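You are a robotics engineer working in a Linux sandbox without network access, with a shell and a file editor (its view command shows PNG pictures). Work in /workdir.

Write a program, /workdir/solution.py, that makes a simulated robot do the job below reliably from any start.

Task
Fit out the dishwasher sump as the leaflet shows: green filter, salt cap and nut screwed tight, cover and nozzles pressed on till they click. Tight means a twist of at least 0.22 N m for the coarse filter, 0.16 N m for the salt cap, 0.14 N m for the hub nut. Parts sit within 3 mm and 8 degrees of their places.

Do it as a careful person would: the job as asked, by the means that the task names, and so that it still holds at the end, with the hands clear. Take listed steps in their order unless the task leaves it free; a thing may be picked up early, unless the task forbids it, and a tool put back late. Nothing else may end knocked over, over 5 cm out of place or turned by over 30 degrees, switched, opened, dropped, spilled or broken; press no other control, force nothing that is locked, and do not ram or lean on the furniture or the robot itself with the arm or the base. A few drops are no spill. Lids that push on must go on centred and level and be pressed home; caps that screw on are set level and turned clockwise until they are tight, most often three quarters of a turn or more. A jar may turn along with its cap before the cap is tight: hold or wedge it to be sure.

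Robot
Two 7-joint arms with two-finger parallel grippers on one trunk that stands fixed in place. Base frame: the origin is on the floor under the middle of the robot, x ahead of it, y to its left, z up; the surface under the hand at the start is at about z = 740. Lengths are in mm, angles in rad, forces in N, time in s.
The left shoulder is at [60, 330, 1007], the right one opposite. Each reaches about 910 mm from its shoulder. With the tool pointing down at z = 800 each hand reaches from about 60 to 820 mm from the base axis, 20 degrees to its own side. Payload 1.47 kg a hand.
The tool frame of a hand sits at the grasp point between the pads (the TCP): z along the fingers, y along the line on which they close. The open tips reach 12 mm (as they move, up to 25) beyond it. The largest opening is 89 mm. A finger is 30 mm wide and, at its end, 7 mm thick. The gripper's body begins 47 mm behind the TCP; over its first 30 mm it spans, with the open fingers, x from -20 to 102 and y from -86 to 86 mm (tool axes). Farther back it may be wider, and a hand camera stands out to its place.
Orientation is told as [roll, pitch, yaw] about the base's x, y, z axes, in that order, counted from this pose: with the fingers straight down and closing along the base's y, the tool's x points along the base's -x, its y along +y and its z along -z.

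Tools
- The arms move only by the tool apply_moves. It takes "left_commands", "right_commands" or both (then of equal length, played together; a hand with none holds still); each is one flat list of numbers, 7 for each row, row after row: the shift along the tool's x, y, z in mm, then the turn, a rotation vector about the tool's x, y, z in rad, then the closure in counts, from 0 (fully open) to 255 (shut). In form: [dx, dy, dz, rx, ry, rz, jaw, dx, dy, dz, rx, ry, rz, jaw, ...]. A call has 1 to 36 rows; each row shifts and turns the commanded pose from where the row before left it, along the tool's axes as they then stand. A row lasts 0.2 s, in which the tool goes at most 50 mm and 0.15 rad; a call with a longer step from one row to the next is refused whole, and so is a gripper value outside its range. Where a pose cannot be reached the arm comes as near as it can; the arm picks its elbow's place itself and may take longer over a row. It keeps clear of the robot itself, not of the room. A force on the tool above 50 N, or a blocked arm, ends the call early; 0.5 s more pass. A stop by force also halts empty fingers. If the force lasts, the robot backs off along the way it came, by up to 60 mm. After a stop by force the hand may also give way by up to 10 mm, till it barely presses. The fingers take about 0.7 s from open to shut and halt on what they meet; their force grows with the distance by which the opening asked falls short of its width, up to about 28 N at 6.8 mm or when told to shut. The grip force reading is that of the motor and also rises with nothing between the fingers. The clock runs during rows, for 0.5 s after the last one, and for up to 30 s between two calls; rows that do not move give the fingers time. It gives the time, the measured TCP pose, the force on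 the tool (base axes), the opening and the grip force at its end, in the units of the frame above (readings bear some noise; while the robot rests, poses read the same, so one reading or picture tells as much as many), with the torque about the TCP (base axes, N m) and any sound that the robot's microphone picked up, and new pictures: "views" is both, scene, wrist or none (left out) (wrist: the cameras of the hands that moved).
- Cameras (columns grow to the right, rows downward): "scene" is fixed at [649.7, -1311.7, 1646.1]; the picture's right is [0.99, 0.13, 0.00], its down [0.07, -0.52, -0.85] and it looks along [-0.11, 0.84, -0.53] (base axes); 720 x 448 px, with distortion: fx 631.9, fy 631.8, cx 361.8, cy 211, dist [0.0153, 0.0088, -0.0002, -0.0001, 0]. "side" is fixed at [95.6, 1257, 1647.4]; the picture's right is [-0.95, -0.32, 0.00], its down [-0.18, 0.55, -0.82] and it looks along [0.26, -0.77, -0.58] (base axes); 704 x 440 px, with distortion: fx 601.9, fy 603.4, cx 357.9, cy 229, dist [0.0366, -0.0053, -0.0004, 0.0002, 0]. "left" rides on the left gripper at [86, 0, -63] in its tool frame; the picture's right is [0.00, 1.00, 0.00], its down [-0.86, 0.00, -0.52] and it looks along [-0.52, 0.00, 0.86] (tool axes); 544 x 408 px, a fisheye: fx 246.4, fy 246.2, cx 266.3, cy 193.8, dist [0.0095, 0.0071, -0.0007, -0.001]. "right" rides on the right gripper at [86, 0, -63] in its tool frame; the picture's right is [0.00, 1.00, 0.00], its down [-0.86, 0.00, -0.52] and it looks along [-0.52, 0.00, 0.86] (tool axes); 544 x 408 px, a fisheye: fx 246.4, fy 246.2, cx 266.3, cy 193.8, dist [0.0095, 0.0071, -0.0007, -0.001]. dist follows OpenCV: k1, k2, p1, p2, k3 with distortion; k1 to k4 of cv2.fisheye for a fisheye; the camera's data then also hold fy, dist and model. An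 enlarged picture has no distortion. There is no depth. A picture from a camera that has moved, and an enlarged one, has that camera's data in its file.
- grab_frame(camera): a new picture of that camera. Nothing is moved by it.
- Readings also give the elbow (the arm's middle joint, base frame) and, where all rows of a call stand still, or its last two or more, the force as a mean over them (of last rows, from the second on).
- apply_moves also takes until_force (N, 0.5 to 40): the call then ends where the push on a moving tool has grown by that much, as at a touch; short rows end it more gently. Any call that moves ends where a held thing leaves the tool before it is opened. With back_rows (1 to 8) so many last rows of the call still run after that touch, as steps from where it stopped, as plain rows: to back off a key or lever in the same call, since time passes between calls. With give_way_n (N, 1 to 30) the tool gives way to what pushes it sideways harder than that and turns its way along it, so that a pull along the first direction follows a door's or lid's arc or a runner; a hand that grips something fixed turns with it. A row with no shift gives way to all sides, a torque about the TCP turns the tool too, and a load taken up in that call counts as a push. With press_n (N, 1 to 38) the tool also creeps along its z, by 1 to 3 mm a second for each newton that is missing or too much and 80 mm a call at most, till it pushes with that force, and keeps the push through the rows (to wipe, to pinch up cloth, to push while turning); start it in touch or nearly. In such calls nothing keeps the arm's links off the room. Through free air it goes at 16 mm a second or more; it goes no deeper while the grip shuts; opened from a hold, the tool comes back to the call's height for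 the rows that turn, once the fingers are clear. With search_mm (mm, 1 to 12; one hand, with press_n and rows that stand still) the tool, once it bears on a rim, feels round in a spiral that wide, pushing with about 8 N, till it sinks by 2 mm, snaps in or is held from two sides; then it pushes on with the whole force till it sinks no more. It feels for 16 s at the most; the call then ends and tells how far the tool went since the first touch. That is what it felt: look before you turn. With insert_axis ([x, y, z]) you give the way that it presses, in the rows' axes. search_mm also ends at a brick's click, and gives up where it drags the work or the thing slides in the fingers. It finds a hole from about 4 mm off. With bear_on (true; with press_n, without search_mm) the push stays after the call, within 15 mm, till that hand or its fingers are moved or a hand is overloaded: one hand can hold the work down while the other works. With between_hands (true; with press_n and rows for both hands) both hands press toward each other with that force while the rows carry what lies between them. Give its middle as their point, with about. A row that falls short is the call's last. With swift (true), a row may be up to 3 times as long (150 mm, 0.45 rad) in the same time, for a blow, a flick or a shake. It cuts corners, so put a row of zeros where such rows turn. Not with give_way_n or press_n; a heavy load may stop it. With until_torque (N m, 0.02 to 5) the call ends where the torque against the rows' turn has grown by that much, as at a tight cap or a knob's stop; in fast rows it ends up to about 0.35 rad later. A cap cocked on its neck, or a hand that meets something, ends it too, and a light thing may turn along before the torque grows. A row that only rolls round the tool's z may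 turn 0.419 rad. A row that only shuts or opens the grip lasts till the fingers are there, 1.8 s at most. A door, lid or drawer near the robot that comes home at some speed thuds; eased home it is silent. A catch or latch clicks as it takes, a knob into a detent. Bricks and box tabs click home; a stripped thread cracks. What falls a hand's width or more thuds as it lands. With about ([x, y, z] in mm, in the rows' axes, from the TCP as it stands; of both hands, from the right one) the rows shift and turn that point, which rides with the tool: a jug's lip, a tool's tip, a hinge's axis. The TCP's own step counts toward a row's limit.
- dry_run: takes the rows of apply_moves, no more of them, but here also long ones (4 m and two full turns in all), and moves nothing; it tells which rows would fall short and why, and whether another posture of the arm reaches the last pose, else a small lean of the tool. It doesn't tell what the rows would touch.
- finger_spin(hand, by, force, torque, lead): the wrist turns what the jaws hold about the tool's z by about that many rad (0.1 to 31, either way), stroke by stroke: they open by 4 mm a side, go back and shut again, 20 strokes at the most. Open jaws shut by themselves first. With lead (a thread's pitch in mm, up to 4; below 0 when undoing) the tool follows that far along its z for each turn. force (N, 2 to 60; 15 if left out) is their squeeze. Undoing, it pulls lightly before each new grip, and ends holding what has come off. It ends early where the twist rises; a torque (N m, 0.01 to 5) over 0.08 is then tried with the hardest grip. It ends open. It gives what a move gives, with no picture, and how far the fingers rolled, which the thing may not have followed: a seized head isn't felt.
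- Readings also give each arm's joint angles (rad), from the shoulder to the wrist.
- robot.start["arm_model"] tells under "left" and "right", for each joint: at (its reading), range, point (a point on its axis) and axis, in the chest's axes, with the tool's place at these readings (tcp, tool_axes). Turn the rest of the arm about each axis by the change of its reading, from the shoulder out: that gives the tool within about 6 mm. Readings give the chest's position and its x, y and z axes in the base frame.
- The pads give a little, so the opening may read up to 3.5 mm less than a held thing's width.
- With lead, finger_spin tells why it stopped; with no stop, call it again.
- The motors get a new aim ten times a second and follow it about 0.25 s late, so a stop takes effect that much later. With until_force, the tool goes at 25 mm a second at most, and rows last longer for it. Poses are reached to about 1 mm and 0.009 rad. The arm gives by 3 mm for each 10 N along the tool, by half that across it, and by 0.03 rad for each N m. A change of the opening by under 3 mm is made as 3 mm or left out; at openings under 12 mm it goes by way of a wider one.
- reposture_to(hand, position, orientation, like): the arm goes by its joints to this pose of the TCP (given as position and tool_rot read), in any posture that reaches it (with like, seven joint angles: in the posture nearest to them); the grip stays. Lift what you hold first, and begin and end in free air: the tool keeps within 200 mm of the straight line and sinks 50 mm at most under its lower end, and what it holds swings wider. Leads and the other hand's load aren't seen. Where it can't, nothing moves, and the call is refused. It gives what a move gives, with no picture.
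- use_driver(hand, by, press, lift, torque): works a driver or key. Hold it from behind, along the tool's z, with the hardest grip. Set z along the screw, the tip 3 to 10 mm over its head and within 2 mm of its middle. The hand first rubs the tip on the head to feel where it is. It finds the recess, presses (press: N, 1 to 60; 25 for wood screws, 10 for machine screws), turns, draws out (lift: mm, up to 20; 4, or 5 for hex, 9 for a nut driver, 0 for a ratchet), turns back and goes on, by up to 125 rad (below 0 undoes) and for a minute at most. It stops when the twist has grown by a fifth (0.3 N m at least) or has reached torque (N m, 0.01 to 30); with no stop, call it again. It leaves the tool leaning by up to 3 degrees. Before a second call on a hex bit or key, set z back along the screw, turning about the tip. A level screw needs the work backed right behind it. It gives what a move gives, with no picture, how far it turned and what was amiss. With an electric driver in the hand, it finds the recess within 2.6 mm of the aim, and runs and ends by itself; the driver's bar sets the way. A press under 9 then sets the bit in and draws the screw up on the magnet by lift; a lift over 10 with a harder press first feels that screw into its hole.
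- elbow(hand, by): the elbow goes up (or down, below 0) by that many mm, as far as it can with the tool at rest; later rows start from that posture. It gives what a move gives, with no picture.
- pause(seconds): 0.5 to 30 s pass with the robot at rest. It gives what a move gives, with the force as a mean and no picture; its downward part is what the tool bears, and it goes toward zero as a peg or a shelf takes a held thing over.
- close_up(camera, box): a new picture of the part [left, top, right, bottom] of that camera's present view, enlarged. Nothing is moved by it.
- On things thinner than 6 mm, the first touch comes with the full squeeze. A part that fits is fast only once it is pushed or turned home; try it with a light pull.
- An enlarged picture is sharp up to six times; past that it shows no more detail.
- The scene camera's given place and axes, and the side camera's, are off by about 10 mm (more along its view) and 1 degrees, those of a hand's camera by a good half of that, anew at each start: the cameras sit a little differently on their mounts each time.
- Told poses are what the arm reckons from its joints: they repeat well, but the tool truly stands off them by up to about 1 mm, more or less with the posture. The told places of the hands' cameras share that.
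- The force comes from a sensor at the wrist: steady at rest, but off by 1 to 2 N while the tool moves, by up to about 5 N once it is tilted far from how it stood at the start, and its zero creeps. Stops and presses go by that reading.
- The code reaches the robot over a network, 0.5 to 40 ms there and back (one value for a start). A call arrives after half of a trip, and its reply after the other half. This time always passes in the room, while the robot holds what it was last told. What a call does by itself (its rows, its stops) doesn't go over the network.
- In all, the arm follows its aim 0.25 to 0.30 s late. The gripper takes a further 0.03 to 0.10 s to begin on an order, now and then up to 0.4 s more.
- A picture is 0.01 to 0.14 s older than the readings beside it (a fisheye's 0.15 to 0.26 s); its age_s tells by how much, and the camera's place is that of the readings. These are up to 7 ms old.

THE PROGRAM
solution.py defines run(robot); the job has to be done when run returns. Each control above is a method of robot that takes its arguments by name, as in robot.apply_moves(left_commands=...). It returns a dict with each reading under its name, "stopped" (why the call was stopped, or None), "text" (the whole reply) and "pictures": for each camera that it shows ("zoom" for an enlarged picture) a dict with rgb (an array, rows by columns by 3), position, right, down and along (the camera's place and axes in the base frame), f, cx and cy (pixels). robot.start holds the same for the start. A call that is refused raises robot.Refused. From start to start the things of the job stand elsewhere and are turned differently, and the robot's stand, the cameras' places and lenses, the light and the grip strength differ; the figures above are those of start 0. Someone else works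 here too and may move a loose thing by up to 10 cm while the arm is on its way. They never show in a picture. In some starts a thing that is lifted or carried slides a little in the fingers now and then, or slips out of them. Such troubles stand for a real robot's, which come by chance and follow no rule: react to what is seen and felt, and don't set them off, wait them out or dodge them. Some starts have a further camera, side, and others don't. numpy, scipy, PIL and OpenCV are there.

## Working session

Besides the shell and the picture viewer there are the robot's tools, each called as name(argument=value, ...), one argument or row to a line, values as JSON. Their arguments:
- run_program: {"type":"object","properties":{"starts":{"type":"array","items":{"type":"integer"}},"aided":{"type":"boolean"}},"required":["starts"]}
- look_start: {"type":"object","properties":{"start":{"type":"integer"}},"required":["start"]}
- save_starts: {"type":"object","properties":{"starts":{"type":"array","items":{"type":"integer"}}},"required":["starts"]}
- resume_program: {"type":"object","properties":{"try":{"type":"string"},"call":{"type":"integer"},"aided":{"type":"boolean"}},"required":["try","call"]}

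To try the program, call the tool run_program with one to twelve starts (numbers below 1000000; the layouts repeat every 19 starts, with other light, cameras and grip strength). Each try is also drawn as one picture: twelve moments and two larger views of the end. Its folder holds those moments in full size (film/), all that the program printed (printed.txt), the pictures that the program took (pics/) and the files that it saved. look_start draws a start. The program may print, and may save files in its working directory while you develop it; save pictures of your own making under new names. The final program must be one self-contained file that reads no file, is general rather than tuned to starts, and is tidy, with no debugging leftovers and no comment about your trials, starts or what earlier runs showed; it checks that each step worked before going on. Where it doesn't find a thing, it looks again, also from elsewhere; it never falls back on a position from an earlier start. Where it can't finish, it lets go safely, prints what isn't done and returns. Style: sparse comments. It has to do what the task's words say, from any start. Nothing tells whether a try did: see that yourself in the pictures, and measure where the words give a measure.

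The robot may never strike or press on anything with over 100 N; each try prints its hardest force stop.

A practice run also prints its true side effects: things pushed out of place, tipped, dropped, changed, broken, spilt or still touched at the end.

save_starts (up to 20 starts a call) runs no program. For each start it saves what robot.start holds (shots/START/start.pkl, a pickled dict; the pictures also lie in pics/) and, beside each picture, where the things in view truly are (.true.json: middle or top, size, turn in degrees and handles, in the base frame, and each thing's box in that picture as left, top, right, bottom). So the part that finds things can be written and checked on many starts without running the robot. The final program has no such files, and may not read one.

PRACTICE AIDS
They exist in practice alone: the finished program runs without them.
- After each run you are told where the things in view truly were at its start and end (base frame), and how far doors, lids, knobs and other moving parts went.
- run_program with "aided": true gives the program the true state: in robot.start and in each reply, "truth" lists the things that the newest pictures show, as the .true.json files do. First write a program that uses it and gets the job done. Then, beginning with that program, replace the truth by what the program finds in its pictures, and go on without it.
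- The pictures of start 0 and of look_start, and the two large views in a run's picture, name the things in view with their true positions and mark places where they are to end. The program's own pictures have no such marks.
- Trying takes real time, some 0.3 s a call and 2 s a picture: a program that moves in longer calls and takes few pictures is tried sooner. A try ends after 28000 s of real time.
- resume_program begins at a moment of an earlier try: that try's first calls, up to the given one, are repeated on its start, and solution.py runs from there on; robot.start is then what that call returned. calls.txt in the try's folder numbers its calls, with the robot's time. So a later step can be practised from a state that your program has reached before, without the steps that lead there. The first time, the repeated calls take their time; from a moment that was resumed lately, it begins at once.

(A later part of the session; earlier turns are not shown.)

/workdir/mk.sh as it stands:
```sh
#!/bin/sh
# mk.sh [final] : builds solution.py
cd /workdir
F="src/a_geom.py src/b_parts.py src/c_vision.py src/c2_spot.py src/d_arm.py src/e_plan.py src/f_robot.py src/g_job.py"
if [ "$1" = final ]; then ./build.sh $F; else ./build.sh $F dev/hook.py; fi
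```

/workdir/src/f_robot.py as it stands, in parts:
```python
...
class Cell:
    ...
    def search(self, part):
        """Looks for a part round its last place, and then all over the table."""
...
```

```bash
cd /workdir && cat dev/hook.py && sed -n 150,324p src/d_arm.py
```

```text
# ---- development logging (not part of the final program)
import pickle, sys, os, time, json, traceback
np.set_printoptions(precision=2, suppress=True, linewidth=220)
KINDS = {k.name: k for k in FIXTURES + STEPS}
SHAPE_NAME = {id(k.shape): k.name for k in FIXTURES + STEPS}; SHAPE_NAME[id(SOCKET)] = 'socket'
DEV = dict(calls=0, pics=0, views=[], fits=[], t0=time.process_time(), rd={})
def log(*a):
    with open('log.txt', 'a') as f: print('%4d %6.1f' % (DEV['calls'], DEV['rd'].get('time', 0)), *a, file=f)
def ps(p): return '%s tilt %.1f>%.0f yaw %.1f' % (p.p, np.degrees(angle(p.axis, Z)), np.degrees(bearing(p.axis)), np.degrees(p.yaw))
def raw(p): return p.p.copy(), p.R.copy()
class Proxy:
    def __init__(s, robot): s.r = robot; s.start = robot.start; s.Refused = robot.Refused
    def __getattr__(s, name):
        def f(**kw):
            DEV['calls'] += 1
            try: r = getattr(s.r, name)(**kw)
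            except s.r.Refused as e:
                log('   REFUSED', name, e, np.array(DEV['rd'].get(str(kw.get('hand')) + '_joint angles', 0)), np.array(kw.get('like', 0)), np.array(kw.get('position', 0))); raise
            if name == 'close_up': return r
            DEV['rd'] = r
            side = kw.get('hand') or ('left' if 'left_commands' in kw else 'right' if 'right_commands' in kw else None)
            extra = [l for l in r['text'].split('\n') if not l.startswith(('time', 'head pan', 'left_', 'right_', 'chest', 'left joints', 'right joints'))]
            if side:
                opt = {k: (round(v, 2) if isinstance(v, float) else v) for k, v in kw.items() if k in ('until_force', 'until_torque', 'press_n', 'search_mm')}
                log('      .', side[0], name[:5], len(kw.get(side + '_commands', [])) // 7, opt or '', np.array(r[side + '_position']), 'F', np.array(r[side + '_ft_force']),
                    'Tz', r[side + '_torque'][2], 'w', r[side + '_gripper_width'], ' / '.join(extra)[:200])
            elif extra: log('      .', name, ' / '.join(extra)[:200])
            return r
        return f
_look = Hand.look
def _look2(self, centre, radius, blinds=()):
    v = _look(self, centre, radius, blinds); v.n = len(DEV['views'])
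    cv2.imwrite('v%03d.jpg' % v.n, v.rgb[:, :, ::-1], [cv2.IMWRITE_JPEG_QUALITY, 97, cv2.IMWRITE_JPEG_SAMPLING_FACTOR, cv2.IMWRITE_JPEG_SAMPLING_FACTOR_444])
    DEV['views'].append(dict(side=self.side, f=v.f, centre=v.centre, tool=raw(v.tool), mount=raw(self.lens.mount), told=raw(self.lens.told), width=self.width, call=DEV['calls'],
                             by=[f.name for f in traceback.extract_stack()[-6:-1]], blinds=[(SHAPE_NAME[id(s)], raw(p)) for s, p in blinds]))
    return v
Hand.look = _look2
def note_fit(by, name, start, pose, score, views):
    DEV['fits'].append(dict(by=by, name=name, start=raw(start), pose=raw(pose), score=score, views=[v.n for v in views], call=DEV['calls']))
    c = KINDS[name].shape.centre if name in KINDS else 0 * Z
    log('    fit#%d' % (len(DEV['fits']) - 1), by, name, 'v', [v.n for v in views], 'score %.2f' % score, ps(pose), 'moved', pose(c) - start(c), np.degrees(turn_of(pose.R @ start.R.T)))
_fit = fit
def fit(shape, pose, views, *a, **k):
    r = _fit(shape, pose, views, *a, **k); by = sys._getframe(1).f_code.co_name
    if by in ('<genexpr>', '<listcomp>'): by = sys._getframe(2).f_code.co_name
    if by not in ('scored',) and (by != 'sight_arm' or r[1] > 0.3): note_fit(by, SHAPE_NAME[id(shape)], pose, r[0], r[1], views)
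    return r
_best_fit = best_fit
def best_fit(kind, poses, views, *a):
    r = _best_fit(kind, poses, views, *a); note_fit(sys._getframe(1).f_code.co_name, kind.name, poses[0], r[0], r[1], views); return r
def show(x):
    if isinstance(x, Thing): return x.kind.name
    if isinstance(x, Hand): return x.side
    if isinstance(x, Kind): return x.name
    if isinstance(x, Pose): return ps(x)
    if isinstance(x, Stance): return '<%s cost %.1f %s w %.0f+%.0f q %s>' % (x.hand and x.hand.side, x.cost, ps(Pose(x.tool.p, x.tool.R @ DOWN.T)), x.width, x.gape, x.joints)
    if isinstance(x, tuple): return ' '.join(show(y) for y in x)
    if isinstance(x, (bool, np.bool_, float)) or x is None: return str(x)
    return ''
def trace(name):
    f = getattr(Job, name)
    def g(self, *a, **k):
        log('>', name, show(a)); t = time.process_time()
        try: r = f(self, *a, **k)
        except Setback as e:
            log('  ! SETBACK in', name, e); raise
        if r is not None or time.process_time() - t > 3: log('<', name, show(r), 'cpu %.1f' % (time.process_time() - t))
        return r
    setattr(Job, name, g)
for _n in 'survey find_fixture find_parts calibrate study search settings detour pick put_down insert plug inspect screw turn_arm dislodge drag bring_out withdraw regain press_home unload'.split(): trace(_n)
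_sink = Hand.sink
def _sink2(self, seat, force, *a):
    c = self.clicks; _sink(self, seat, force, *a); log('    sink', force, 'N: at %+.1f' % (self.pose.p[2] - seat), 'felt', self.felt, 'CLICK' * (self.clicks > c))
Hand.sink = _sink2
def dump(job):
    T = job.things
    state = dict(call=DEV['calls'], table=job.table, room=job.room, things=[(t.kind.name, raw(t.place), T.index(t.base) if t.base else None, t.lost) for t in T], fast=[t.fast for t in T],
                 hands=[(raw(h.lens.told), raw(h.lens.mount), h.offset, h.jaw) for h in job.hands])
    DEV.setdefault('states', []).append(state)
    flush()
def flush():
    pickle.dump({k: DEV.get(k) for k in ('views', 'fits', 'states', 'start')}, open('dev.pkl', 'wb'))
_do = Job.do
def _do2(self, kind):
    dump(self); log('=====', kind.name, 'cpu %.0f' % (time.process_time() - DEV['t0']))
    if len(DEV['states']) > CONFIG.get('steps', 99): raise Setback('dev stop')
    _do(self, kind)
Job.do = _do2
CONFIG = json.load(open('/workdir/dev/config.json'))
_run = run
def run(robot):
    robot = Proxy(robot)
    if 'resume' in CONFIG and robot.start.get('time', 0) > 1:
        old = pickle.load(open('/workdir/runs/%s/dev.pkl' % CONFIG['resume'][0], 'rb'))
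        state = [s for s in old['states'] if s['call'] == CONFIG['resume'][1]][0]
        now = robot.start; robot.start = old['start']; DEV['calls'] = state['call']
        init = Job.__init__
        def init2(self, robot):
            init(self, robot); self.hands[0].readings.update(now); self.table = state['table']; self.room = state['room']; self.unknown = TABLE
            self.things = [Thing(KINDS[n], Pose(*p)) for n, p, _, _ in state['things']]
            for t, (_, _, b, lost) in zip(self.things, state['things']): t.base, t.lost = None if b is None else self.things[b], lost
            for t, f in zip(self.things, state['fast']): t.fast = f
            for h, (told, mount, offset, jaw) in zip(self.hands, state['hands']):
                h.lens.told, h.lens.mount, h.offset, h.jaw = Pose(*told), Pose(*mount), offset, jaw; h.aim = h.pose
                h.lens.table = table_tone([type('V', (), dict(rgb=cv2.imread('/workdir/runs/%s/v%03d.jpg' % (CONFIG['resume'][0], n))[:, :, ::-1])) for n, m in enumerate(old['views'][:18]) if m['side'] == h.side])
            for n, p in CONFIG.get('put', {}).items(): self.the(KINDS[n]).put(Pose(p))
            self.skip = sum(t.base is not None for t in self.things)
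        Job.__init__ = init2; Job.get_bearings = lambda self: None
        def do3(self, kind):
            self.skip -= 1
            if self.skip < 0: _do2(self, kind)
        Job.do = do3
    DEV['start'] = robot.start
    try: _run(robot)
    except Exception:
        log(traceback.format_exc()); print(traceback.format_exc()[-1500:])
    finally:
        flush(); log('END cpu %.0f' % (time.process_time() - DEV['t0']))
        self.told = Pose((86.0, 0.0, -63.4), tool.R.T @ axes_of(picture))
        self.mount, self.table = self.told, None
        self.f, self.centre = picture["f"], np.array([picture["cx"], picture["cy"]])
        self.size = np.array(picture["rgb"].shape[1::-1])

    def box(self, points):
        """The part of the fisheye picture that holds these points of the tool frame."""
        q = self.mount.local(points)
        pixels = self.centre + self.f * unit(q[:, :2]) * np.arctan2(np.hypot(q[:, 0], q[:, 1]), q[:, 2])[:, None]
        middle = (pixels.min(0) + pixels.max(0)) / 2
        half = np.clip(np.ptp(pixels, axis=0).max() / 2, 42, 140)
        middle = np.clip(middle, half, self.size - 1 - half)
        return [int(v) for v in (*(middle - half), *(middle + half))]


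def axes_of(picture):
    return Rotation.from_matrix(np.c_[picture["right"], picture["down"], picture["along"]]).as_matrix()


class Hand:
    def __init__(self, robot, side, readings):
        self.robot, self.side, self.readings = robot, side, readings
        chest = Pose(readings["chest position"], np.array(readings["chest axes"]).T)
        self.chain = Chain(robot.start["arm_model"][side], chest)
        self.shoulder = self.chain.points[0]
        self.outward = np.sign(self.shoulder[1])
        self.home = Pose((250, 520 * self.outward, 1060), tool_down(1.2 * self.outward))
        self.midway = Pose((450, 280 * self.outward, 1060), tool_down(0))
        self.offset = np.zeros(3)
        self.lens = Lens(robot.start["pictures"][side], self.pose)
        self.aim, self.jaw = self.pose, 0
        self.load, self.hold, self.clicks, self.bare, self.shunned = None, None, 0, np.zeros(3), []

    def reading(self, name):
        return np.array(self.readings[f"{self.side}_{name}"], float)

    @property
    def pose(self):
        turned = Rotation.from_euler("xyz", self.reading("tool_rot")).as_matrix()
        return Pose(self.reading("position") + self.offset, turned @ DOWN)

    @property
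    def width(self):
        return float(self.reading("gripper_width"))

    @property
    def joints(self):
        return self.reading("joint angles")

    @property
    def felt(self):
        return self.reading("ft_force") - self.bare

    @property
    def twist(self):
        return self.reading("torque")[2]

    @property
    def carried(self):
        return self.pose @ self.hold.tool.inv()

    def postures(self, poses):
        """Postures for these tool poses, near the present one where that leaves room."""
        near = self.chain.near(poses, self.joints)
        poor = np.flatnonzero((self.chain.slack(near) < 0.35) | (np.nan_to_num(np.abs(near - self.joints)).max(1) > 1.0))
        if len(poor):
            near[poor] = self.chain.postures([poses[k] for k in poor])
        return near

    def raised(self, pose, joints, level):
        """The pose lifted toward this level as far as the joints allow, and drawn in if need be: (pose, posture)."""
        poses = [pose]
        for z in np.arange(level, pose.p[2], -25)[::-1]:
            lifted = pose + (z - pose.p[2]) * Z
            wrist = lifted.p - 230 * pose.axis - self.shoulder
            excess = norm(wrist[:2]) - np.sqrt(max(700 ** 2 - wrist[2] ** 2, 0))
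            poses.append(lifted + -max(excess, 0) * unit(wrist * [1, 1, 0]))
        postures = self.chain.near(poses, joints)
        top = np.argmin(np.r_[self.chain.slack(postures[1:]) > -0.1, False])
        return poses[top], postures[top] if top else joints

    def call(self, control, aim, **arguments):
        try:
            reply = getattr(self.robot, control)(**arguments)
        except self.robot.Refused as refusal:
            raise Refusal(f"the robot refused a move ({refusal})")
        self.readings.update(reply)
        self.clicks += sum("heard" in text and ("snap" in text or "click" in text) for text in reply["text"].splitlines())
        now = self.pose
        kept = not reply["stopped"] and norm(aim.p - now.p) < 2.5 and norm(turn_of(aim.R @ now.R.T)) < 0.03
        self.aim = aim if kept else now
        if self.load and abs(self.width - self.hold.width) > 2.5:
            self.load.lost, self.hold.width = self.width < 1.5, self.width
            raise Setback(f"the {self.load.kind.name} slipped {'from' if self.load.lost else 'in'} the fingers")
        return reply["stopped"]

    def play(self, path, **options):
        """Runs the tool through these poses, one row each, and tells why it stopped early, if it did."""
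        for first in range(0, len(path), 36):
            poses, rows = path[first:first + 36], []
            for before, after in zip([self.aim] + poses, poses):
                rows += [*before.local(after.p), *turn_of(before.R.T @ after.R), self.jaw]
            options[f"{self.side}_commands"] = [float(v) for v in rows]
            stopped = self.call("apply_moves", poses[-1], **options)
            if stopped or self.aim is not poses[-1]:
                return stopped

    def move(self, goal, pace=45.0, **options):
        return self.play(line(self.aim, goal, pace), **options)

    def go(self, *poses, pace=45.0):
        """Moves through free air, and makes sure that it got there."""
        path = [step for start, goal in zip((self.aim,) + poses, poses) for step in line(start, goal, pace)]
        if self.play(path):
            raise Setback(f"the {self.side} hand was stopped on its way")
        if norm(self.pose.p - poses[-1].p) > 2.5:
            self.move(poses[-1], pace)
        if norm(self.pose.p - poses[-1].p) > 8:
            raise Setback(f"the {self.side} hand fell short of its goal")

    def tare(self):
        self.bare = self.reading("ft_force")

    def bear(self, force, shift=0 * Z, give=0.12):
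        """One short step toward pushing straight down with this force, giving way sideways by `give` mm for each N."""
        side = self.felt * [1, 1, 0]
        aim = self.aim + (shift + give * side * (norm(side) > 1) - np.clip(0.35 * (force - self.felt[2]), -6, 2.5) * Z)
        if not self.play([aim]):
            self.aim = aim

    def sink(self, seat, force, beyond=3.0):
        """Goes down toward the height `seat` till something clicks, or till this force takes it no further."""
        clicks, stalls = self.clicks, 0
        for _ in range(70):
            before = self.pose.p[2]
            if self.clicks > clicks or before < seat - beyond or stalls >= (1 if before < seat + 1.5 and force < 10 else 4):
                break
            self.bear(force + 2)
            stalls = stalls + 1 if self.felt[2] > force and before - self.pose.p[2] < 0.4 else 0

    def ease_off(self):
        for _ in range(8):
            if self.felt[2] > 1.5 or norm(self.felt[:2]) > 2.5:
                self.bear(-1)

    def set_jaws(self, width):
        jaw = int(np.clip(round((OPEN - width) / 0.349), 0, 255))
        if jaw != self.jaw:
            self.jaw = jaw
            self.play([self.aim])

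    def rest(self, seconds=0.6):
        self.call("pause", self.aim, seconds=seconds)

    def glide(self, goal, joints):
        stops = self.chain.stops(self.joints, joints)
        poses = [Pose(p, R) for p, R in zip(*self.chain.forward(np.array(stops))[:2])][:-1] + [goal]
        for pose, like in zip(poses, stops):
            orientation = Rotation.from_matrix(pose.R @ DOWN.T).as_euler("xyz")
            if self.call("reposture_to", pose, hand=self.side, position=(pose.p - self.offset).tolist(),
                         orientation=orientation.tolist(), like=like.tolist()):
                raise Setback(f"the {self.side} arm was stopped on its way")

    def look(self, centre, radius, blinds=()):
        """An enlarged picture of a ball in the room."""
        ball = centre + circle(0 * Z, radius, radius)[0] @ swing(Z, centre - self.pose(self.lens.mount.p)).T
        picture = self.robot.close_up(camera=self.side, box=self.lens.box(self.pose.local(ball)))["pictures"]["zoom"]
        tool = Pose(self.pose.p, axes_of(picture) @ self.lens.told.R.T)
        return View(picture, tool, self.lens, [(finger_shape(self.width), tool), *blinds])


def line(start, goal, pace):
    twist = turn_of(start.R.T @ goal.R)
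    n = max(1, int(np.ceil(max(norm(goal.p - start.p) / pace, norm(twist) / 0.14))))
    return [Pose(start.p + (goal.p - start.p) * k / n, start.R @ turn(twist * k / n)) for k in range(1, n)] + [goal]
```

```bash
cd /workdir && ./mk.sh && echo '{"steps":4}' > dev/config.json
```

```text
2065 solution.py
```

run_program(
  starts=[137],
)

```text
start 137: the program ran to its end; ended at 557 s after 396 calls; force stops 0; side effects: none; picture: runs/056_start137/film.png
truly, at the start (base frame, mm): dishwasher sump middle [648.0, -87.0, 805.0], turned 177.0 degrees; pump impeller middle [439.0, 283.0, 755.0], turned -3.0 degrees; check valve middle [468.0, -29.0, 754.0], turned -166.0 degrees; sieve plate middle [713.0, 146.0, 761.0], turned -13.0 degrees; fine filter middle [573.0, 345.0, 778.0], turned 39.0 degrees; bearing ring middle [630.0, -395.0, 757.0], turned -90.0 degrees; spare spray arm middle [619.0, -485.0, 756.0], turned 0.0 degrees; pump cover middle [439.0, 64.0, 752.0], turned -15.0 degrees; coarse filter middle [598.0, 220.0, 778.0], turned 70.0 degrees; salt cap middle [695.0, 352.0, 754.0], turned 46.0 degrees; hub nut middle [475.0, -576.0, 748.0], turned 154.0 degrees; orange nozzle middle [444.0, -237.0, 749.0], turned 27.0 degrees; teal nozzle middle [441.0, -100.0, 749.0], turned 92.0 degrees; teal nozzle middle [654.0, -279.0, 757.0], turned -154.0 degrees; teal nozzle middle [483.0, -74.0, 749.0], turned -167.0 degrees; teal nozzle middle [413.0, -145.0, 749.0], turned -10.0 degrees
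truly, at the end (base frame, mm): dishwasher sump middle [648.0, -87.0, 805.0], turned 177.0 degrees; pump impeller middle [614.0, -43.0, 810.0], turned -48.0 degrees; check valve middle [559.0, -39.0, 804.0], turned -172.0 degrees; sieve plate middle [713.0, 146.0, 761.0], turned -13.0 degrees; fine filter middle [573.0, 345.0, 778.0], turned 39.0 degrees; bearing ring middle [630.0, -395.0, 757.0], turned -90.0 degrees; spare spray arm middle [619.0, -485.0, 756.0], turned 0.0 degrees; pump cover middle [615.0, -42.0, 813.0], turned -10.0 degrees; coarse filter middle [598.0, 220.0, 778.0], turned 70.0 degrees; salt cap middle [563.0, -137.0, 809.0], turned 159.0 degrees; hub nut middle [475.0, -576.0, 748.0], turned 154.0 degrees; orange nozzle middle [444.0, -237.0, 749.0], turned 27.0 degrees; teal nozzle middle [560.0, -600.0, 749.0], turned -149.0 degrees; teal nozzle middle [654.0, -279.0, 757.0], turned -154.0 degrees; teal nozzle middle [521.0, 40.0, 749.0], turned 150.0 degrees; teal nozzle middle [413.0, -145.0, 749.0], turned -10.0 degrees
The salt cap is tight at 0.29 N m.
Gave up: dev stop. Not done: sieve plate, fine filter, coarse filter, bearing ring, spray arm, hub nut, teal nozzle, teal nozzle, teal nozzle, teal nozzle, orange nozzle, orange nozzle.
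```

```bash
cd /workdir && awk '/> screw salt/{f=1} f{print} /> inspect/{if(f)exit}' runs/056_start137/log.txt | cut -c1-190; for r in runs/053_start*; do echo $r $(grep "salt" $r/printed.txt); done
```

```text
 351  478.8 > screw salt cap
 352  480.2       . l apply 1  [ 571.9 -108.1  905.8] F [0.4 0.1 0.5] Tz 0.0 w 68.6 
 353  481.6       . l repos 0  [ 563.1 -136.8  889.1] F [0.1 0.2 0.3] Tz 0.0 w 68.6 
 354  482.6       . l apply 2  [ 562.8 -136.7  864.3] F [0.6 0.2 1.3] Tz 0.0 w 68.6 
 356  483.6     fit#65 sight_sump sump v [67] score 0.80 [647.17 -99.1  739.48] tilt 0.1>-18 yaw 176.8 moved [ 0.19 -0.07 -0.54] [ 0.03  0.09 -0.22]
 357  485.9       . l apply 8 {'until_force': 6} [ 563.1 -136.8  833.6] F [0.4 0.2 0.5] Tz 0.0 w 68.6 
 358  486.6       . l apply 1  [ 563.  -136.7  833.6] F [0.5 0.4 0.4] Tz 0.0 w 68.6 
 359  488.1       . l apply 1  [ 562.8 -136.6  833.7] F [0.7 0.2 0.8] Tz 0.01 w 56.9 
 360  491.6       . l apply 15 {'until_torque': 0.1} [ 562.9 -136.2  832.4] F [0.3 0.2 0.6] Tz -0.01 w 56.9 
 361  492.5       . l apply 1  [ 562.8 -136.2  832.4] F [0.1 0.2 0.5] Tz 0.0 w 68.6 
 362  496.5       . l apply 17  [ 563.2 -136.7  832.1] F [-0.1  0.   0.4] Tz 0.01 w 68.6 
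 363  497.9       . l apply 1  [ 562.9 -136.6  831.9] F [0.2 0.  0.4] Tz 0.0 w 56.2 
 364  501.9       . l apply 15 {'until_torque': 0.1} [ 562.9 -136.5  830.6] F [0.5 0.6 0.4] Tz -0.01 w 56.2 
 365  502.8       . l apply 1  [ 562.9 -136.5  830.6] F [0.5 0.2 0.4] Tz 0.01 w 69.0 
 366  506.8       . l apply 17  [ 562.8 -136.6  830.5] F [0.8 0.1 0.6] Tz 0.0 w 69.0 
 367  508.2       . l apply 1  [ 562.9 -136.6  830.7] F [0.7 0.  0.7] Tz 0.0 w 56.9 
 368  512.2       . l apply 15 {'until_torque': 0.1} [ 563.  -136.4  829.4] F [0.6 0.5 0.6] Tz 0.0 w 56.9 
 369  513.1       . l apply 1  [ 563.  -136.5  829.4] F [0.5 0.3 0.6] Tz 0.0 w 68.6 
 370  517.0       . l apply 17  [ 563.  -136.8  829. ] F [0.5 0.1 0.5] Tz -0.01 w 68.6 
 371  518.5       . l apply 1  [ 563.  -136.5  829.2] F [0.2 0.  0.6] Tz 0.0 w 56.9 
 372  522.0       . l apply 15 {'until_torque': 0.1} [ 562.9 -136.7  828. ] F [-0.3 -0.2  0.7] Tz 0.01 w 56.9 
 373  523.0       . l apply 1  [ 562.9 -136.7  828.1] F [0.1 0.1 0.7] Tz -0.01 w 68.6 
 374  526.9       . l apply 17  [ 562.9 -136.7  827.5] F [0.6 0.1 0.6] Tz 0.0 w 68.6 
 375  528.4       . l apply 1  [ 562.8 -136.8  827.8] F [ 0.7 -0.1  0.7] Tz 0.0 w 56.2 
 376  529.7       . l apply 4 {'until_torque': 0.1} [ 562.9 -136.7  827.3] F [0.7 0.5 0.8] Tz 0.0 w 56.2 
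 377  531.3       . l apply 26 {'until_torque': 0.1} [ 562.9 -136.7  827.2] F [0.4 0.1 1. ] Tz -0.12 w 56.2 stopped in row 4 (left hand): the torque grew by the amount asked; the commanded p
 378  532.5       . l apply 3  [ 562.9 -136.7  827.2] F [ 0.3 -0.2  0.8] Tz 0.13 w 56.2 
 379  533.6       . l apply 3  [ 562.9 -136.7  827.2] F [0.2 0.2 0.8] Tz 0.15 w 56.2 
 380  534.7       . l apply 3  [ 562.9 -136.7  827.2] F [0.3 0.1 0.6] Tz 0.17 w 56.2 
 381  535.9       . l apply 3  [ 562.8 -136.7  827.2] F [ 0.2 -0.2  0.7] Tz 0.2 w 56.2 
 382  537.0       . l apply 3  [ 562.8 -136.7  827.1] F [0.1 0.2 0.7] Tz 0.19 w 56.2 
 383  538.2       . l apply 3  [ 562.8 -136.7  827.1] F [0.3 0.2 0.7] Tz 0.24 w 56.2 
 384  539.3       . l apply 3  [ 562.8 -136.7  827.1] F [0.4 0.1 0.7] Tz 0.26 w 56.2 
 385  540.4       . l apply 3  [ 562.8 -136.7  827.1] F [0.2 0.4 0.9] Tz 0.27 w 56.2 
 386  541.6       . l apply 3  [ 562.8 -136.7  827.1] F [ 0.3 -0.2  0.8] Tz 0.29 w 56.2 
 387  542.5       . l apply 1  [ 562.8 -136.8  827.1] F [ 0.4 -0.2  0.8] Tz 0.0 w 69.0 
 388  543.6       . l apply 3  [ 562.2 -136.2  856.7] F [0.1 0.2 0.5] Tz 0.0 w 69.0 
 388  543.6 > inspect salt cap 2.7
runs/053_start118 The salt cap is tight at 0.47 N m.
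runs/053_start119 The salt cap is tight at 0.30 N m.
runs/053_start120 The salt cap is tight at 0.42 N m.
runs/053_start121 The salt cap is tight at 0.30 N m.
runs/053_start122 The salt cap is tight at 0.76 N m.
runs/053_start123 The salt cap is tight at 0.35 N m.
runs/053_start124 The salt cap is tight at 0.71 N m.
runs/053_start125 The salt cap is tight at 0.43 N m.
```

```bash
cd /workdir && sed -n 355,400p runs/055_start137/calls.txt | tr '\n' ';'; echo; sed -n 355,400p runs/056_start137/calls.txt | tr '\n' ';'
```

```text
355 480.7 s reposture_to;356 481.8 s apply_moves;357 482.9 s pause;358 482.9 s close_up;359 485.1 s apply_moves;360 485.9 s apply_moves;361 487.5 s apply_moves;362 491.1 s apply_moves;363 492.0 s apply_moves;364 495.9 s apply_moves;365 497.6 s apply_moves;366 501.5 s apply_moves;367 502.4 s apply_moves;368 506.2 s apply_moves;369 507.7 s apply_moves;370 511.2 s apply_moves;371 512.1 s apply_moves;372 516.0 s apply_moves;373 517.4 s apply_moves;374 521.0 s apply_moves;375 521.9 s apply_moves;376 525.6 s apply_moves;377 527.3 s apply_moves;378 529.5 s apply_moves;379 530.9 s apply_moves;380 532.0 s apply_moves;381 533.2 s apply_moves;382 534.3 s apply_moves;383 535.5 s apply_moves;384 536.6 s apply_moves;385 537.7 s apply_moves;386 538.9 s apply_moves;387 540.0 s apply_moves;388 541.1 s apply_moves;389 542.3 s apply_moves;390 543.4 s apply_moves;391 544.5 s apply_moves;392 545.7 s apply_moves;393 546.6 s apply_moves;394 547.8 s apply_moves;395 548.7 s apply_moves;396 552.0 s reposture_to;397 553.0 s pause;398 553.1 s close_up;399 553.1 s close_up;400 554.7 s reposture_to;
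355 483.6 s pause;356 483.7 s close_up;357 485.9 s apply_moves;358 486.6 s apply_moves;359 488.1 s apply_moves;360 491.6 s apply_moves;361 492.5 s apply_moves;362 496.5 s apply_moves;363 497.9 s apply_moves;364 501.9 s apply_moves;365 502.8 s apply_moves;366 506.8 s apply_moves;367 508.2 s apply_moves;368 512.2 s apply_moves;369 513.1 s apply_moves;370 517.0 s apply_moves;371 518.5 s apply_moves;372 522.0 s apply_moves;373 523.0 s apply_moves;374 526.9 s apply_moves;375 528.4 s apply_moves;376 529.7 s apply_moves;377 531.3 s apply_moves;378 532.5 s apply_moves;379 533.6 s apply_moves;380 534.7 s apply_moves;381 535.9 s apply_moves;382 537.0 s apply_moves;383 538.2 s apply_moves;384 539.3 s apply_moves;385 540.4 s apply_moves;386 541.6 s apply_moves;387 542.5 s apply_moves;388 543.6 s apply_moves;389 544.6 s apply_moves;390 547.3 s reposture_to;391 548.4 s pause;392 548.4 s close_up;393 548.5 s close_up;394 550.1 s apply_moves;395 553.1 s reposture_to;396 556.9 s reposture_to;
```

```bash
cd /workdir && cat > /tmp/tz.py <<'E'
import sys,re,glob
for name in ('salt cap','coarse filter','hub nut'):
    print('==',name)
    for f in sorted(glob.glob('runs/05[03]_start*/log.txt')+glob.glob('runs/048_start*/log.txt')):
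        on=False;seq=[]
        for l in open(f):
            if '> screw '+name in l: on=True;seq=[]
            elif on and ('> inspect' in l or 'SETBACK' in l):
                print(f.split('/')[1][4:],' '.join(seq[-24:])); on=False
            elif on:
                m=re.search(r'Tz (\S+) w (\S+)',l)
                if 'stopped in row' in l: seq=['S']
                if m and seq: seq.append('%d'%round(100*float(m.group(1))))
E
python3 /tmp/tz.py
```

```text
== salt cap
start64 S -12 13 14 17 16 21 23 26 24 27 28 29 29 91 0 0
start70 S -6 16 18 20 22 23 26 28 31 27 25 29 86 1 0
start78 S -10 16 17 19 21 22 27 28 30 31 31 31 62 0 1
start79 S -10 12 14 16 17 19 23 25 28 27 30 29 28 58 0 0
start80 S -15 16 18 18 22 24 28 29 31 30 30 65 0 2
start81 S -14 15 17 19 21 23 25 28 29 30 28 46 0 0
start82 S -12 11 12 15 17 19 21 22 26 27 28 28 28 58 -2 -2
start93 S -9 16 18 20 22 24 26 29 30 30 31 43 1 0
start108 S -8 11 14 17 18 19 23 24 28 26 25 30 37 0 -1
start109 S -10 12 13 16 15 20 22 22 26 28 27 28 54 -1 -1
start110 S -7 15 15 18 20 23 23 26 28 30 30 31 59 1 1
start111 S -11 14 16 20 19 21 24 28 30 28 28 52 -1 -1
start112 S -8 14 17 18 20 23 23 28 29 30 31 29 49 -1 1
start113 S -10 13 13 18 18 23 23 24 28 26 29 29 50 0 1
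start116 S -10 9 12 14 18 19 21 23 23 27 27 26 38 -2 -4
start117 S -12 10 13 15 17 18 20 23 25 25 27 28 26 69 -3 -5
start118 S -12 15 18 20 20 23 25 28 30 28 30 47 0 1
start119 S -8 10 14 15 17 19 21 23 26 29 30 0 0
start120 S -12 10 12 15 17 17 21 20 25 26 27 27 26 27 23 40 -2 -2
start121 S -9 10 14 13 18 20 21 24 26 23 29 27 28 30 0 0
start122 S -8 13 13 16 19 20 23 26 27 30 30 31 30 77 1 1
start123 S -10 12 13 16 18 20 22 25 27 29 29 29 29 29 25 35 0 0
start124 S -7 13 14 15 19 20 22 24 26 27 28 30 30 30 72 1 0
start125 S -10 17 19 21 21 25 25 25 31 29 32 44 1 1
== coarse filter
start64 S -13 19 29 36 42 1 0
start70 S -15 20 25 40 46 0 1
start78 S -13 21 18 40 32 55 1 1
start79 S -14 23 34 25 50 0 0
start80 S -18 24 24 33 45 0 -1
start81 S -16 8 23 34 45 0 0
start82 S -20 6 29 38 44 -2 -3
start93 S -12 18 21 33 39 47 0 -1
start108 S -18 21 33 41 49 1 0
start109 S -9 5 23 24 35 35 71 0 0
start110 S 3 21 10 19 29 54 1 1
start111 S 2 1 25 40 2 1
start112 S -5 0 9 18 47 0 1
start113 S -11 19 12 36 42 44 2 2
start116 S -11 -1 25 14 45 -4 -3
start117 S -13 19 26 35 40 54 0 0
start118 S -16 13 20 31 47 1 1
start119 S -10 14 25 27 46 -2 -2
start120 S -19 12 12 39 49 -2 -3
start121 S -13 20 27 32 48 0 0
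start122 S -17 7 26 38 47 -2 -2
start123 S -15 12 22 28 49 1 0
start124 S -6 24 31 37 44 1 0
start125 S -9 12 32 32 48 1 0
== hub nut
start70 S -7 2 9 8 11 13 13 15 16 20 -1 -2
start78 S -6 10 10 12 18 20 20 17 22 22 21 22 24 31 1 1
start79 S -11 10 12 10 17 14 14 12 18 19 22 24 22 24 31 0 0
start80 S -8 11 13 15 17 18 19 19 23 9 16 16 25 24 23 23 26 1 0
start81 S -9 8 10 12 14 15 17 18 19 19 14 13 17 19 21 19 21 25 -1 -2
start82 S -8 5 7 9 11 13 15 16 18 20 -4 -4
start93 S -9 9 10 8 13 14 17 19 17 16 16 18 21 20 22 22 23 0 -1
start108 S -11 11 11 13 14 14 19 8 21 22 22 24 -1 -1
start109 S -4 11 11 15 13 15 17 21 25 26 3 2
start111 S -6 9 12 14 15 17 19 21 22 25 25 26 0 1
start112 S -10 16 18 19 21 22 25 22 17 18 23 25 28 3 3
start113 S -7 11 14 15 18 20 22 23 24 25 0 1
start116 S -3 10 11 12 15 16 15 14 13 21 19 19 21 33 -2 -1
start117 S -11 11 13 14 17 19 21 22 23 -2 -2
start118 S -5 12 13 16 15 17 19 19 20 24 22 27 2 2
start119 S -7 8 7 10 13 14 15 15 17 19 20 21 23 20 20 21 32 -2 -2
start120 S -8 9 12 13 15 17 18 21 23 -1 -2
start121 S -6 8 11 13 15 16 17 20 22 22 22 20 25 25 27 0 -1
start122 S -9 9 12 11 12 17 17 17 18 22 1 -1
start123 S -7 10 11 15 18 18 20 20 18 16 18 19 21 23 0 0
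start124 S -5 11 12 10 13 15 20 20 23 23 24 26 25 43 1 1
start125 S -5 16 17 19 21 23 24 26 26 27 27 36 3 2
```

```bash
cd /workdir && echo '{}' > dev/config.json && grep -h "slipped" runs/04[4-9]*/printed.txt runs/05*/printed.txt | sort | uniq -c; for f in $(grep -l "slipped" runs/04[4-9]*/log.txt runs/05[03]*/log.txt); do echo "## $f"; grep -B9 -m1 "SETBACK.*slipped" $f | cut -c1-200; done
```

```text
      2 Setback: the bearing ring slipped from the fingers.
      1 Setback: the check valve slipped from the fingers.
      1 Setback: the coarse filter slipped from the fingers.
      2 Setback: the fine filter slipped from the fingers.
      1 Setback: the hub nut slipped from the fingers.
      1 Setback: the orange nozzle slipped from the fingers.
      1 Setback: the salt cap slipped from the fingers.
      1 Setback: the salt cap slipped in the fingers.
      3 Setback: the sieve plate slipped from the fingers.
      1 Setback: the spray arm slipped from the fingers.
      1 Setback: the spray arm slipped in the fingers.
## runs/044_start50/log.txt
 938 1320.1       . l apply 1  [665.   89.4 773.9] F [-0.5  0.4  1.2] Tz 0.04 w 28.4 
 939 1321.4       . l apply 4  [665.1  89.8 808.1] F [-0.3  0.4 -0.8] Tz 0.04 w 28.4 
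 939 1321.4 > put_down left <left cost 5.1 [473.03 287.93 782.34] tilt 34.4>-120 yaw -120.0 w 30+14 q [ 0.3   0.19 -0.    2.48 -1.12  0.66  2.33]>
 940 1322.9       . l apply 4  [651.2  92.2 932.8] F [-0.4  0.5 -1.4] Tz 0.05 w 28.4 
 941 1322.9    REFUSED reposture_to it found no way there; nothing moved
 941 1322.9   ! SETBACK in put_down the robot refused a move (it found no way there; nothing moved)
 941 1322.9   ! SETBACK in dislodge the robot refused a move (it found no way there; nothing moved)
 941 1322.9 > withdraw 
 942 1324.2       . l apply 4  [651.5  92.3 972.8] F [-0.2  0.3 -0.6] Tz -0.01 w 0.0 heard: thud / stopped in row 4 (left hand): the held thing left the tool; the commanded pose is now the measured on
 942 1324.2   ! SETBACK in withdraw the hub nut slipped from the fingers
## runs/046_start52/log.txt
 386  571.6 < settings  cpu 1.2
 386  571.6 > pick sieve plate <left cost 0.2 [681.08 501.44 775.54] tilt 8.3>14 yaw 137.8 w 4+14 q [-0.29  0.95  0.04  1.14 -0.04  1.19 -0.98]>
 387  574.8       . l apply 1  [686.3 432.2 882. ] F [0.3 0.3 0.1] Tz 0.0 w 17.6 
 388  576.3       . l repos 0  [684.1 502.7 815. ] F [0.3 0.  0.5] Tz 0.0 w 17.6 
 389  578.8       . l apply 9 {'until_force': 6} [681.2 501.8 775.1] F [ 0.5 -0.1  0.8] Tz 0.0 w 17.6 
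 391  580.1     fit#70 pick sieve plate v [72] score 0.63 [647.18 467.94 751.23] tilt 8.3>13 yaw 48.2 moved [-0.75  0.14 -0.57] [ 0.15  0.09 -0.14]
 392  581.4       . l apply 1  [680.7 502.3 775.4] F [0.4 0.1 0.6] Tz 0.0 w 17.6 
 393  582.7       . l apply 1  [680.3 501.3 775.2] F [0.2 0.2 0.6] Tz 0.02 w 3.8 
 394  584.4       . l apply 4  [682.9 502.3 810.7] F [0.3 0.  0.3] Tz 0.0 w 0.0 stopped in row 4 (left hand): the held thing left the tool; the commanded pose is now the measured one
 394  584.4   ! SETBACK in pick the sieve plate slipped from the fingers
## runs/047_start60/log.txt
 196  336.5       . l apply 1  [383.8 426.7 832.5] F [ 0.   0.  -0.4] Tz -0.01 w 38.9 
 197  338.8       . l repos 0  [383.3 420.6 817.2] F [-0.2  0.1 -0.2] Tz -0.01 w 38.9 
 198  341.2       . l apply 9 {'until_force': 6} [383.4 420.5 777.1] F [-0.1  0.  -0.1] Tz -0.01 w 38.9 
 200  342.4     fit#38 pick check valve v [43] score 0.83 [391.61 424.84 764.5 ] tilt 113.7>-153 yaw 25.3 moved [-0.55 -0.15 -0.  ] [-0.09  0.17  0.18]
 201  343.2       . l apply 1  [382.6 420.8 777.3] F [ 0.   0.2 -0.3] Tz -0.01 w 38.9 
 202  344.2       . l apply 1  [382.6 420.9 777.3] F [-0.1  0.2  0.1] Tz -0.01 w 24.4 
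 203  345.6       . l apply 4  [382.3 419.9 812.7] F [-0.1  0.  -0.4] Tz -0.01 w 24.4 
 203  345.6 > put_down left <left cost 10.0 [380.   422.71 778.58] tilt 0.1>-90 yaw -90.0 w 26+12 q [-0.32 -0.04  0.04  2.74 -0.    0.44  1.29]>
 204  347.0       . l repos 0  [382.3 421.  811.7] F [-0.1  0.1 -0.4] Tz -0.01 w 0.0 stopped (left hand): the held thing left the tool; the commanded pose is now the measured one
 204  347.0   ! SETBACK in put_down the check valve slipped from the fingers
## runs/047_start74/log.txt
 526  738.3       . l apply 1  [455.6 149.4 860.5] F [-0.6 -0.8 -0.5] Tz 0.03 w 68.8 
 527  739.3       . l repos 0  [456.5 177.4 860.9] F [-0.5 -0.8 -0.5] Tz 0.02 w 68.8 
 528  741.9       . l apply 10 {'until_force': 6} [456.7 177.9 820.4] F [-0.6 -0.7 -0.4] Tz 0.03 w 68.8 
 530  743.0     fit#95 pick fine filter v [95] score 0.71 [456.56 178.09 747.22] tilt 0.4>-129 yaw -0.8 moved [ 0.26  0.22 -0.22] [ 0.25 -0.45  0.07]
 531  744.6       . l apply 1  [456.3 177.7 821.4] F [1.  0.  2.1] Tz 0.03 w 54.9 
 532  746.2       . l apply 5  [456.2 177.5 855.7] F [-0.2 -0.3 -0.8] Tz 0.02 w 54.9 
 534  747.3     fit#96 check_grip fine filter v [96] score 0.69 [456.15 178.03 781.58] tilt 0.6>-128 yaw -0.9 moved [0.17 0.25 0.06] [ 0.17 -0.49 -0.1 ]
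 534  747.3 > insert left
 535  748.7       . l apply 2  [456.3 178.  930.1] F [-0.3 -0.5 -0.6] Tz 0.02 w 0.0 stopped in row 2 (left hand): the held thing left the tool; the commanded pose is now the measured one
 535  748.7   ! SETBACK in insert the fine filter slipped from the fingers
## runs/048_start81/log.txt
1235 1640.8       . r repos 0  [ 268.1 -492.5  816.1] F [-0.9 -0.7  0.3] Tz 0.01 w 30.8 
1236 1643.1       . r apply 9 {'until_force': 6} [ 267.2 -491.8  775.5] F [-1.  -0.4  0.1] Tz 0.0 w 30.8 
1238 1644.3     fit#211 pick orange nozzle v [179] score 0.80 [ 290.82 -503.95  757.61] tilt 90.0>156 yaw 65.3 moved [-0.06  0.23  0.11] [ 0.02  0.04 -0.23]
1239 1645.3       . r apply 1  [ 267.4 -492.   775.8] F [-1.  -0.7  0.4] Tz 0.01 w 18.0 
1240 1646.7       . r apply 4  [ 267.3 -491.9  811.1] F [-1.1 -0.7 -0.2] Tz 0.0 w 18.0 
1242 1647.8     fit#212 check_grip orange nozzle v [180] score 0.80 [ 290.68 -503.78  792.57] tilt 90.1>156 yaw 62.1 moved [0.04 0.09 0.03] [ 0.19 -0.07  0.26]
1242 1647.8 > plug right
1243 1649.5       . r apply 4  [ 267.6 -491.7  935.5] F [-1.2 -1.  -0.2] Tz 0.01 w 18.0 
1244 1651.5       . r repos 0  [ 363.8 -284.   939.3] F [-1.4  2.6  0.4] Tz 0.12 w 0.0 heard: thud / stopped (right hand): the held thing left the tool; the commanded pose is now the measured one
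1244 1651.5   ! SETBACK in plug the orange nozzle slipped from the fingers
## runs/048_start93/log.txt
 445  628.6       . l apply 1  [749.  308.  866.9] F [ 0.1 -0.2  0.3] Tz 0.0 w 18.4 
 446  629.6       . l repos 0  [729.4 249.5 818. ] F [ 0.5 -0.5  0.3] Tz -0.02 w 18.4 
 447  632.1       . l apply 10 {'until_force': 6} [726.8 249.4 777.3] F [0.  0.2 0.3] Tz 0.0 w 18.4 
 449  633.2     fit#76 pick sieve plate v [78] score 0.67 [766.   265.82 745.24] tilt 4.1>2 yaw 21.3 moved [-0.15  0.05 -0.11] [-0.2  -0.03 -0.05]
 450  634.5       . l apply 1  [726.9 249.4 777.5] F [0.3 0.2 0.3] Tz -0.01 w 4.0 
 451  636.0       . l apply 5  [728.6 250.1 812.6] F [ 0.2  0.3 -0.2] Tz 0.01 w 4.0 
 453  637.1     fit#77 check_grip sieve plate v [79] score 0.60 [767.4  265.85 780.23] tilt 4.3>6 yaw 21.4 moved [ 0.01 -0.35 -0.15] [-0.33  0.21  0.11]
 453  637.1 > insert left
 454  638.6       . l apply 4  [721.2 250.3 921.3] F [0.1 0.7 0.1] Tz 0.01 w 0.0 stopped in row 4 (left hand): the held thing left the tool; the commanded pose is now the measured one
 454  638.6   ! SETBACK in insert the sieve plate slipped from the fingers
## runs/050_start110/log.txt
 375  523.9 > settings  salt cap
 375  523.9 < settings  cpu 1.7
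 375  523.9 > pick salt cap <left cost 1.1 [563.59 370.42 776.07] tilt 0.2>-159 yaw -85.1 w 57+14 q [-0.06  0.41 -0.02  2.1   0.02  0.62  1.57]>
 376  527.0       . l apply 1  [574.5 390.9 840.7] F [ 0.   0.4 -0.5] Tz 0.02 w 70.7 
 377  528.6       . l repos 0  [563.6 370.7 815.8] F [-0.2  0.3 -0.2] Tz 0.01 w 70.7 
 378  531.2       . l apply 10 {'until_force': 6} [563.5 370.8 775.7] F [-0.1  0.3 -0.1] Tz 0.02 w 70.7 
 380  532.3     fit#68 pick salt cap v [69] score 0.91 [563.59 370.46 748.85] tilt 0.1>-153 yaw 94.9 moved [-0.07  0.01 -0.05] [-0.01  0.06  0.  ]
 381  533.9       . l apply 1  [563.5 370.8 776.2] F [-0.1  0.3 -0.1] Tz 0.02 w 56.8 
 382  535.6       . l apply 5  [563.6 370.8 810.8] F [-0.1  0.3 -0.4] Tz 0.01 w 7.2 stopped in row 5 (left hand): the held thing left the tool; the commanded pose is now the measured one
 382  535.6   ! SETBACK in pick the salt cap slipped in the fingers
```

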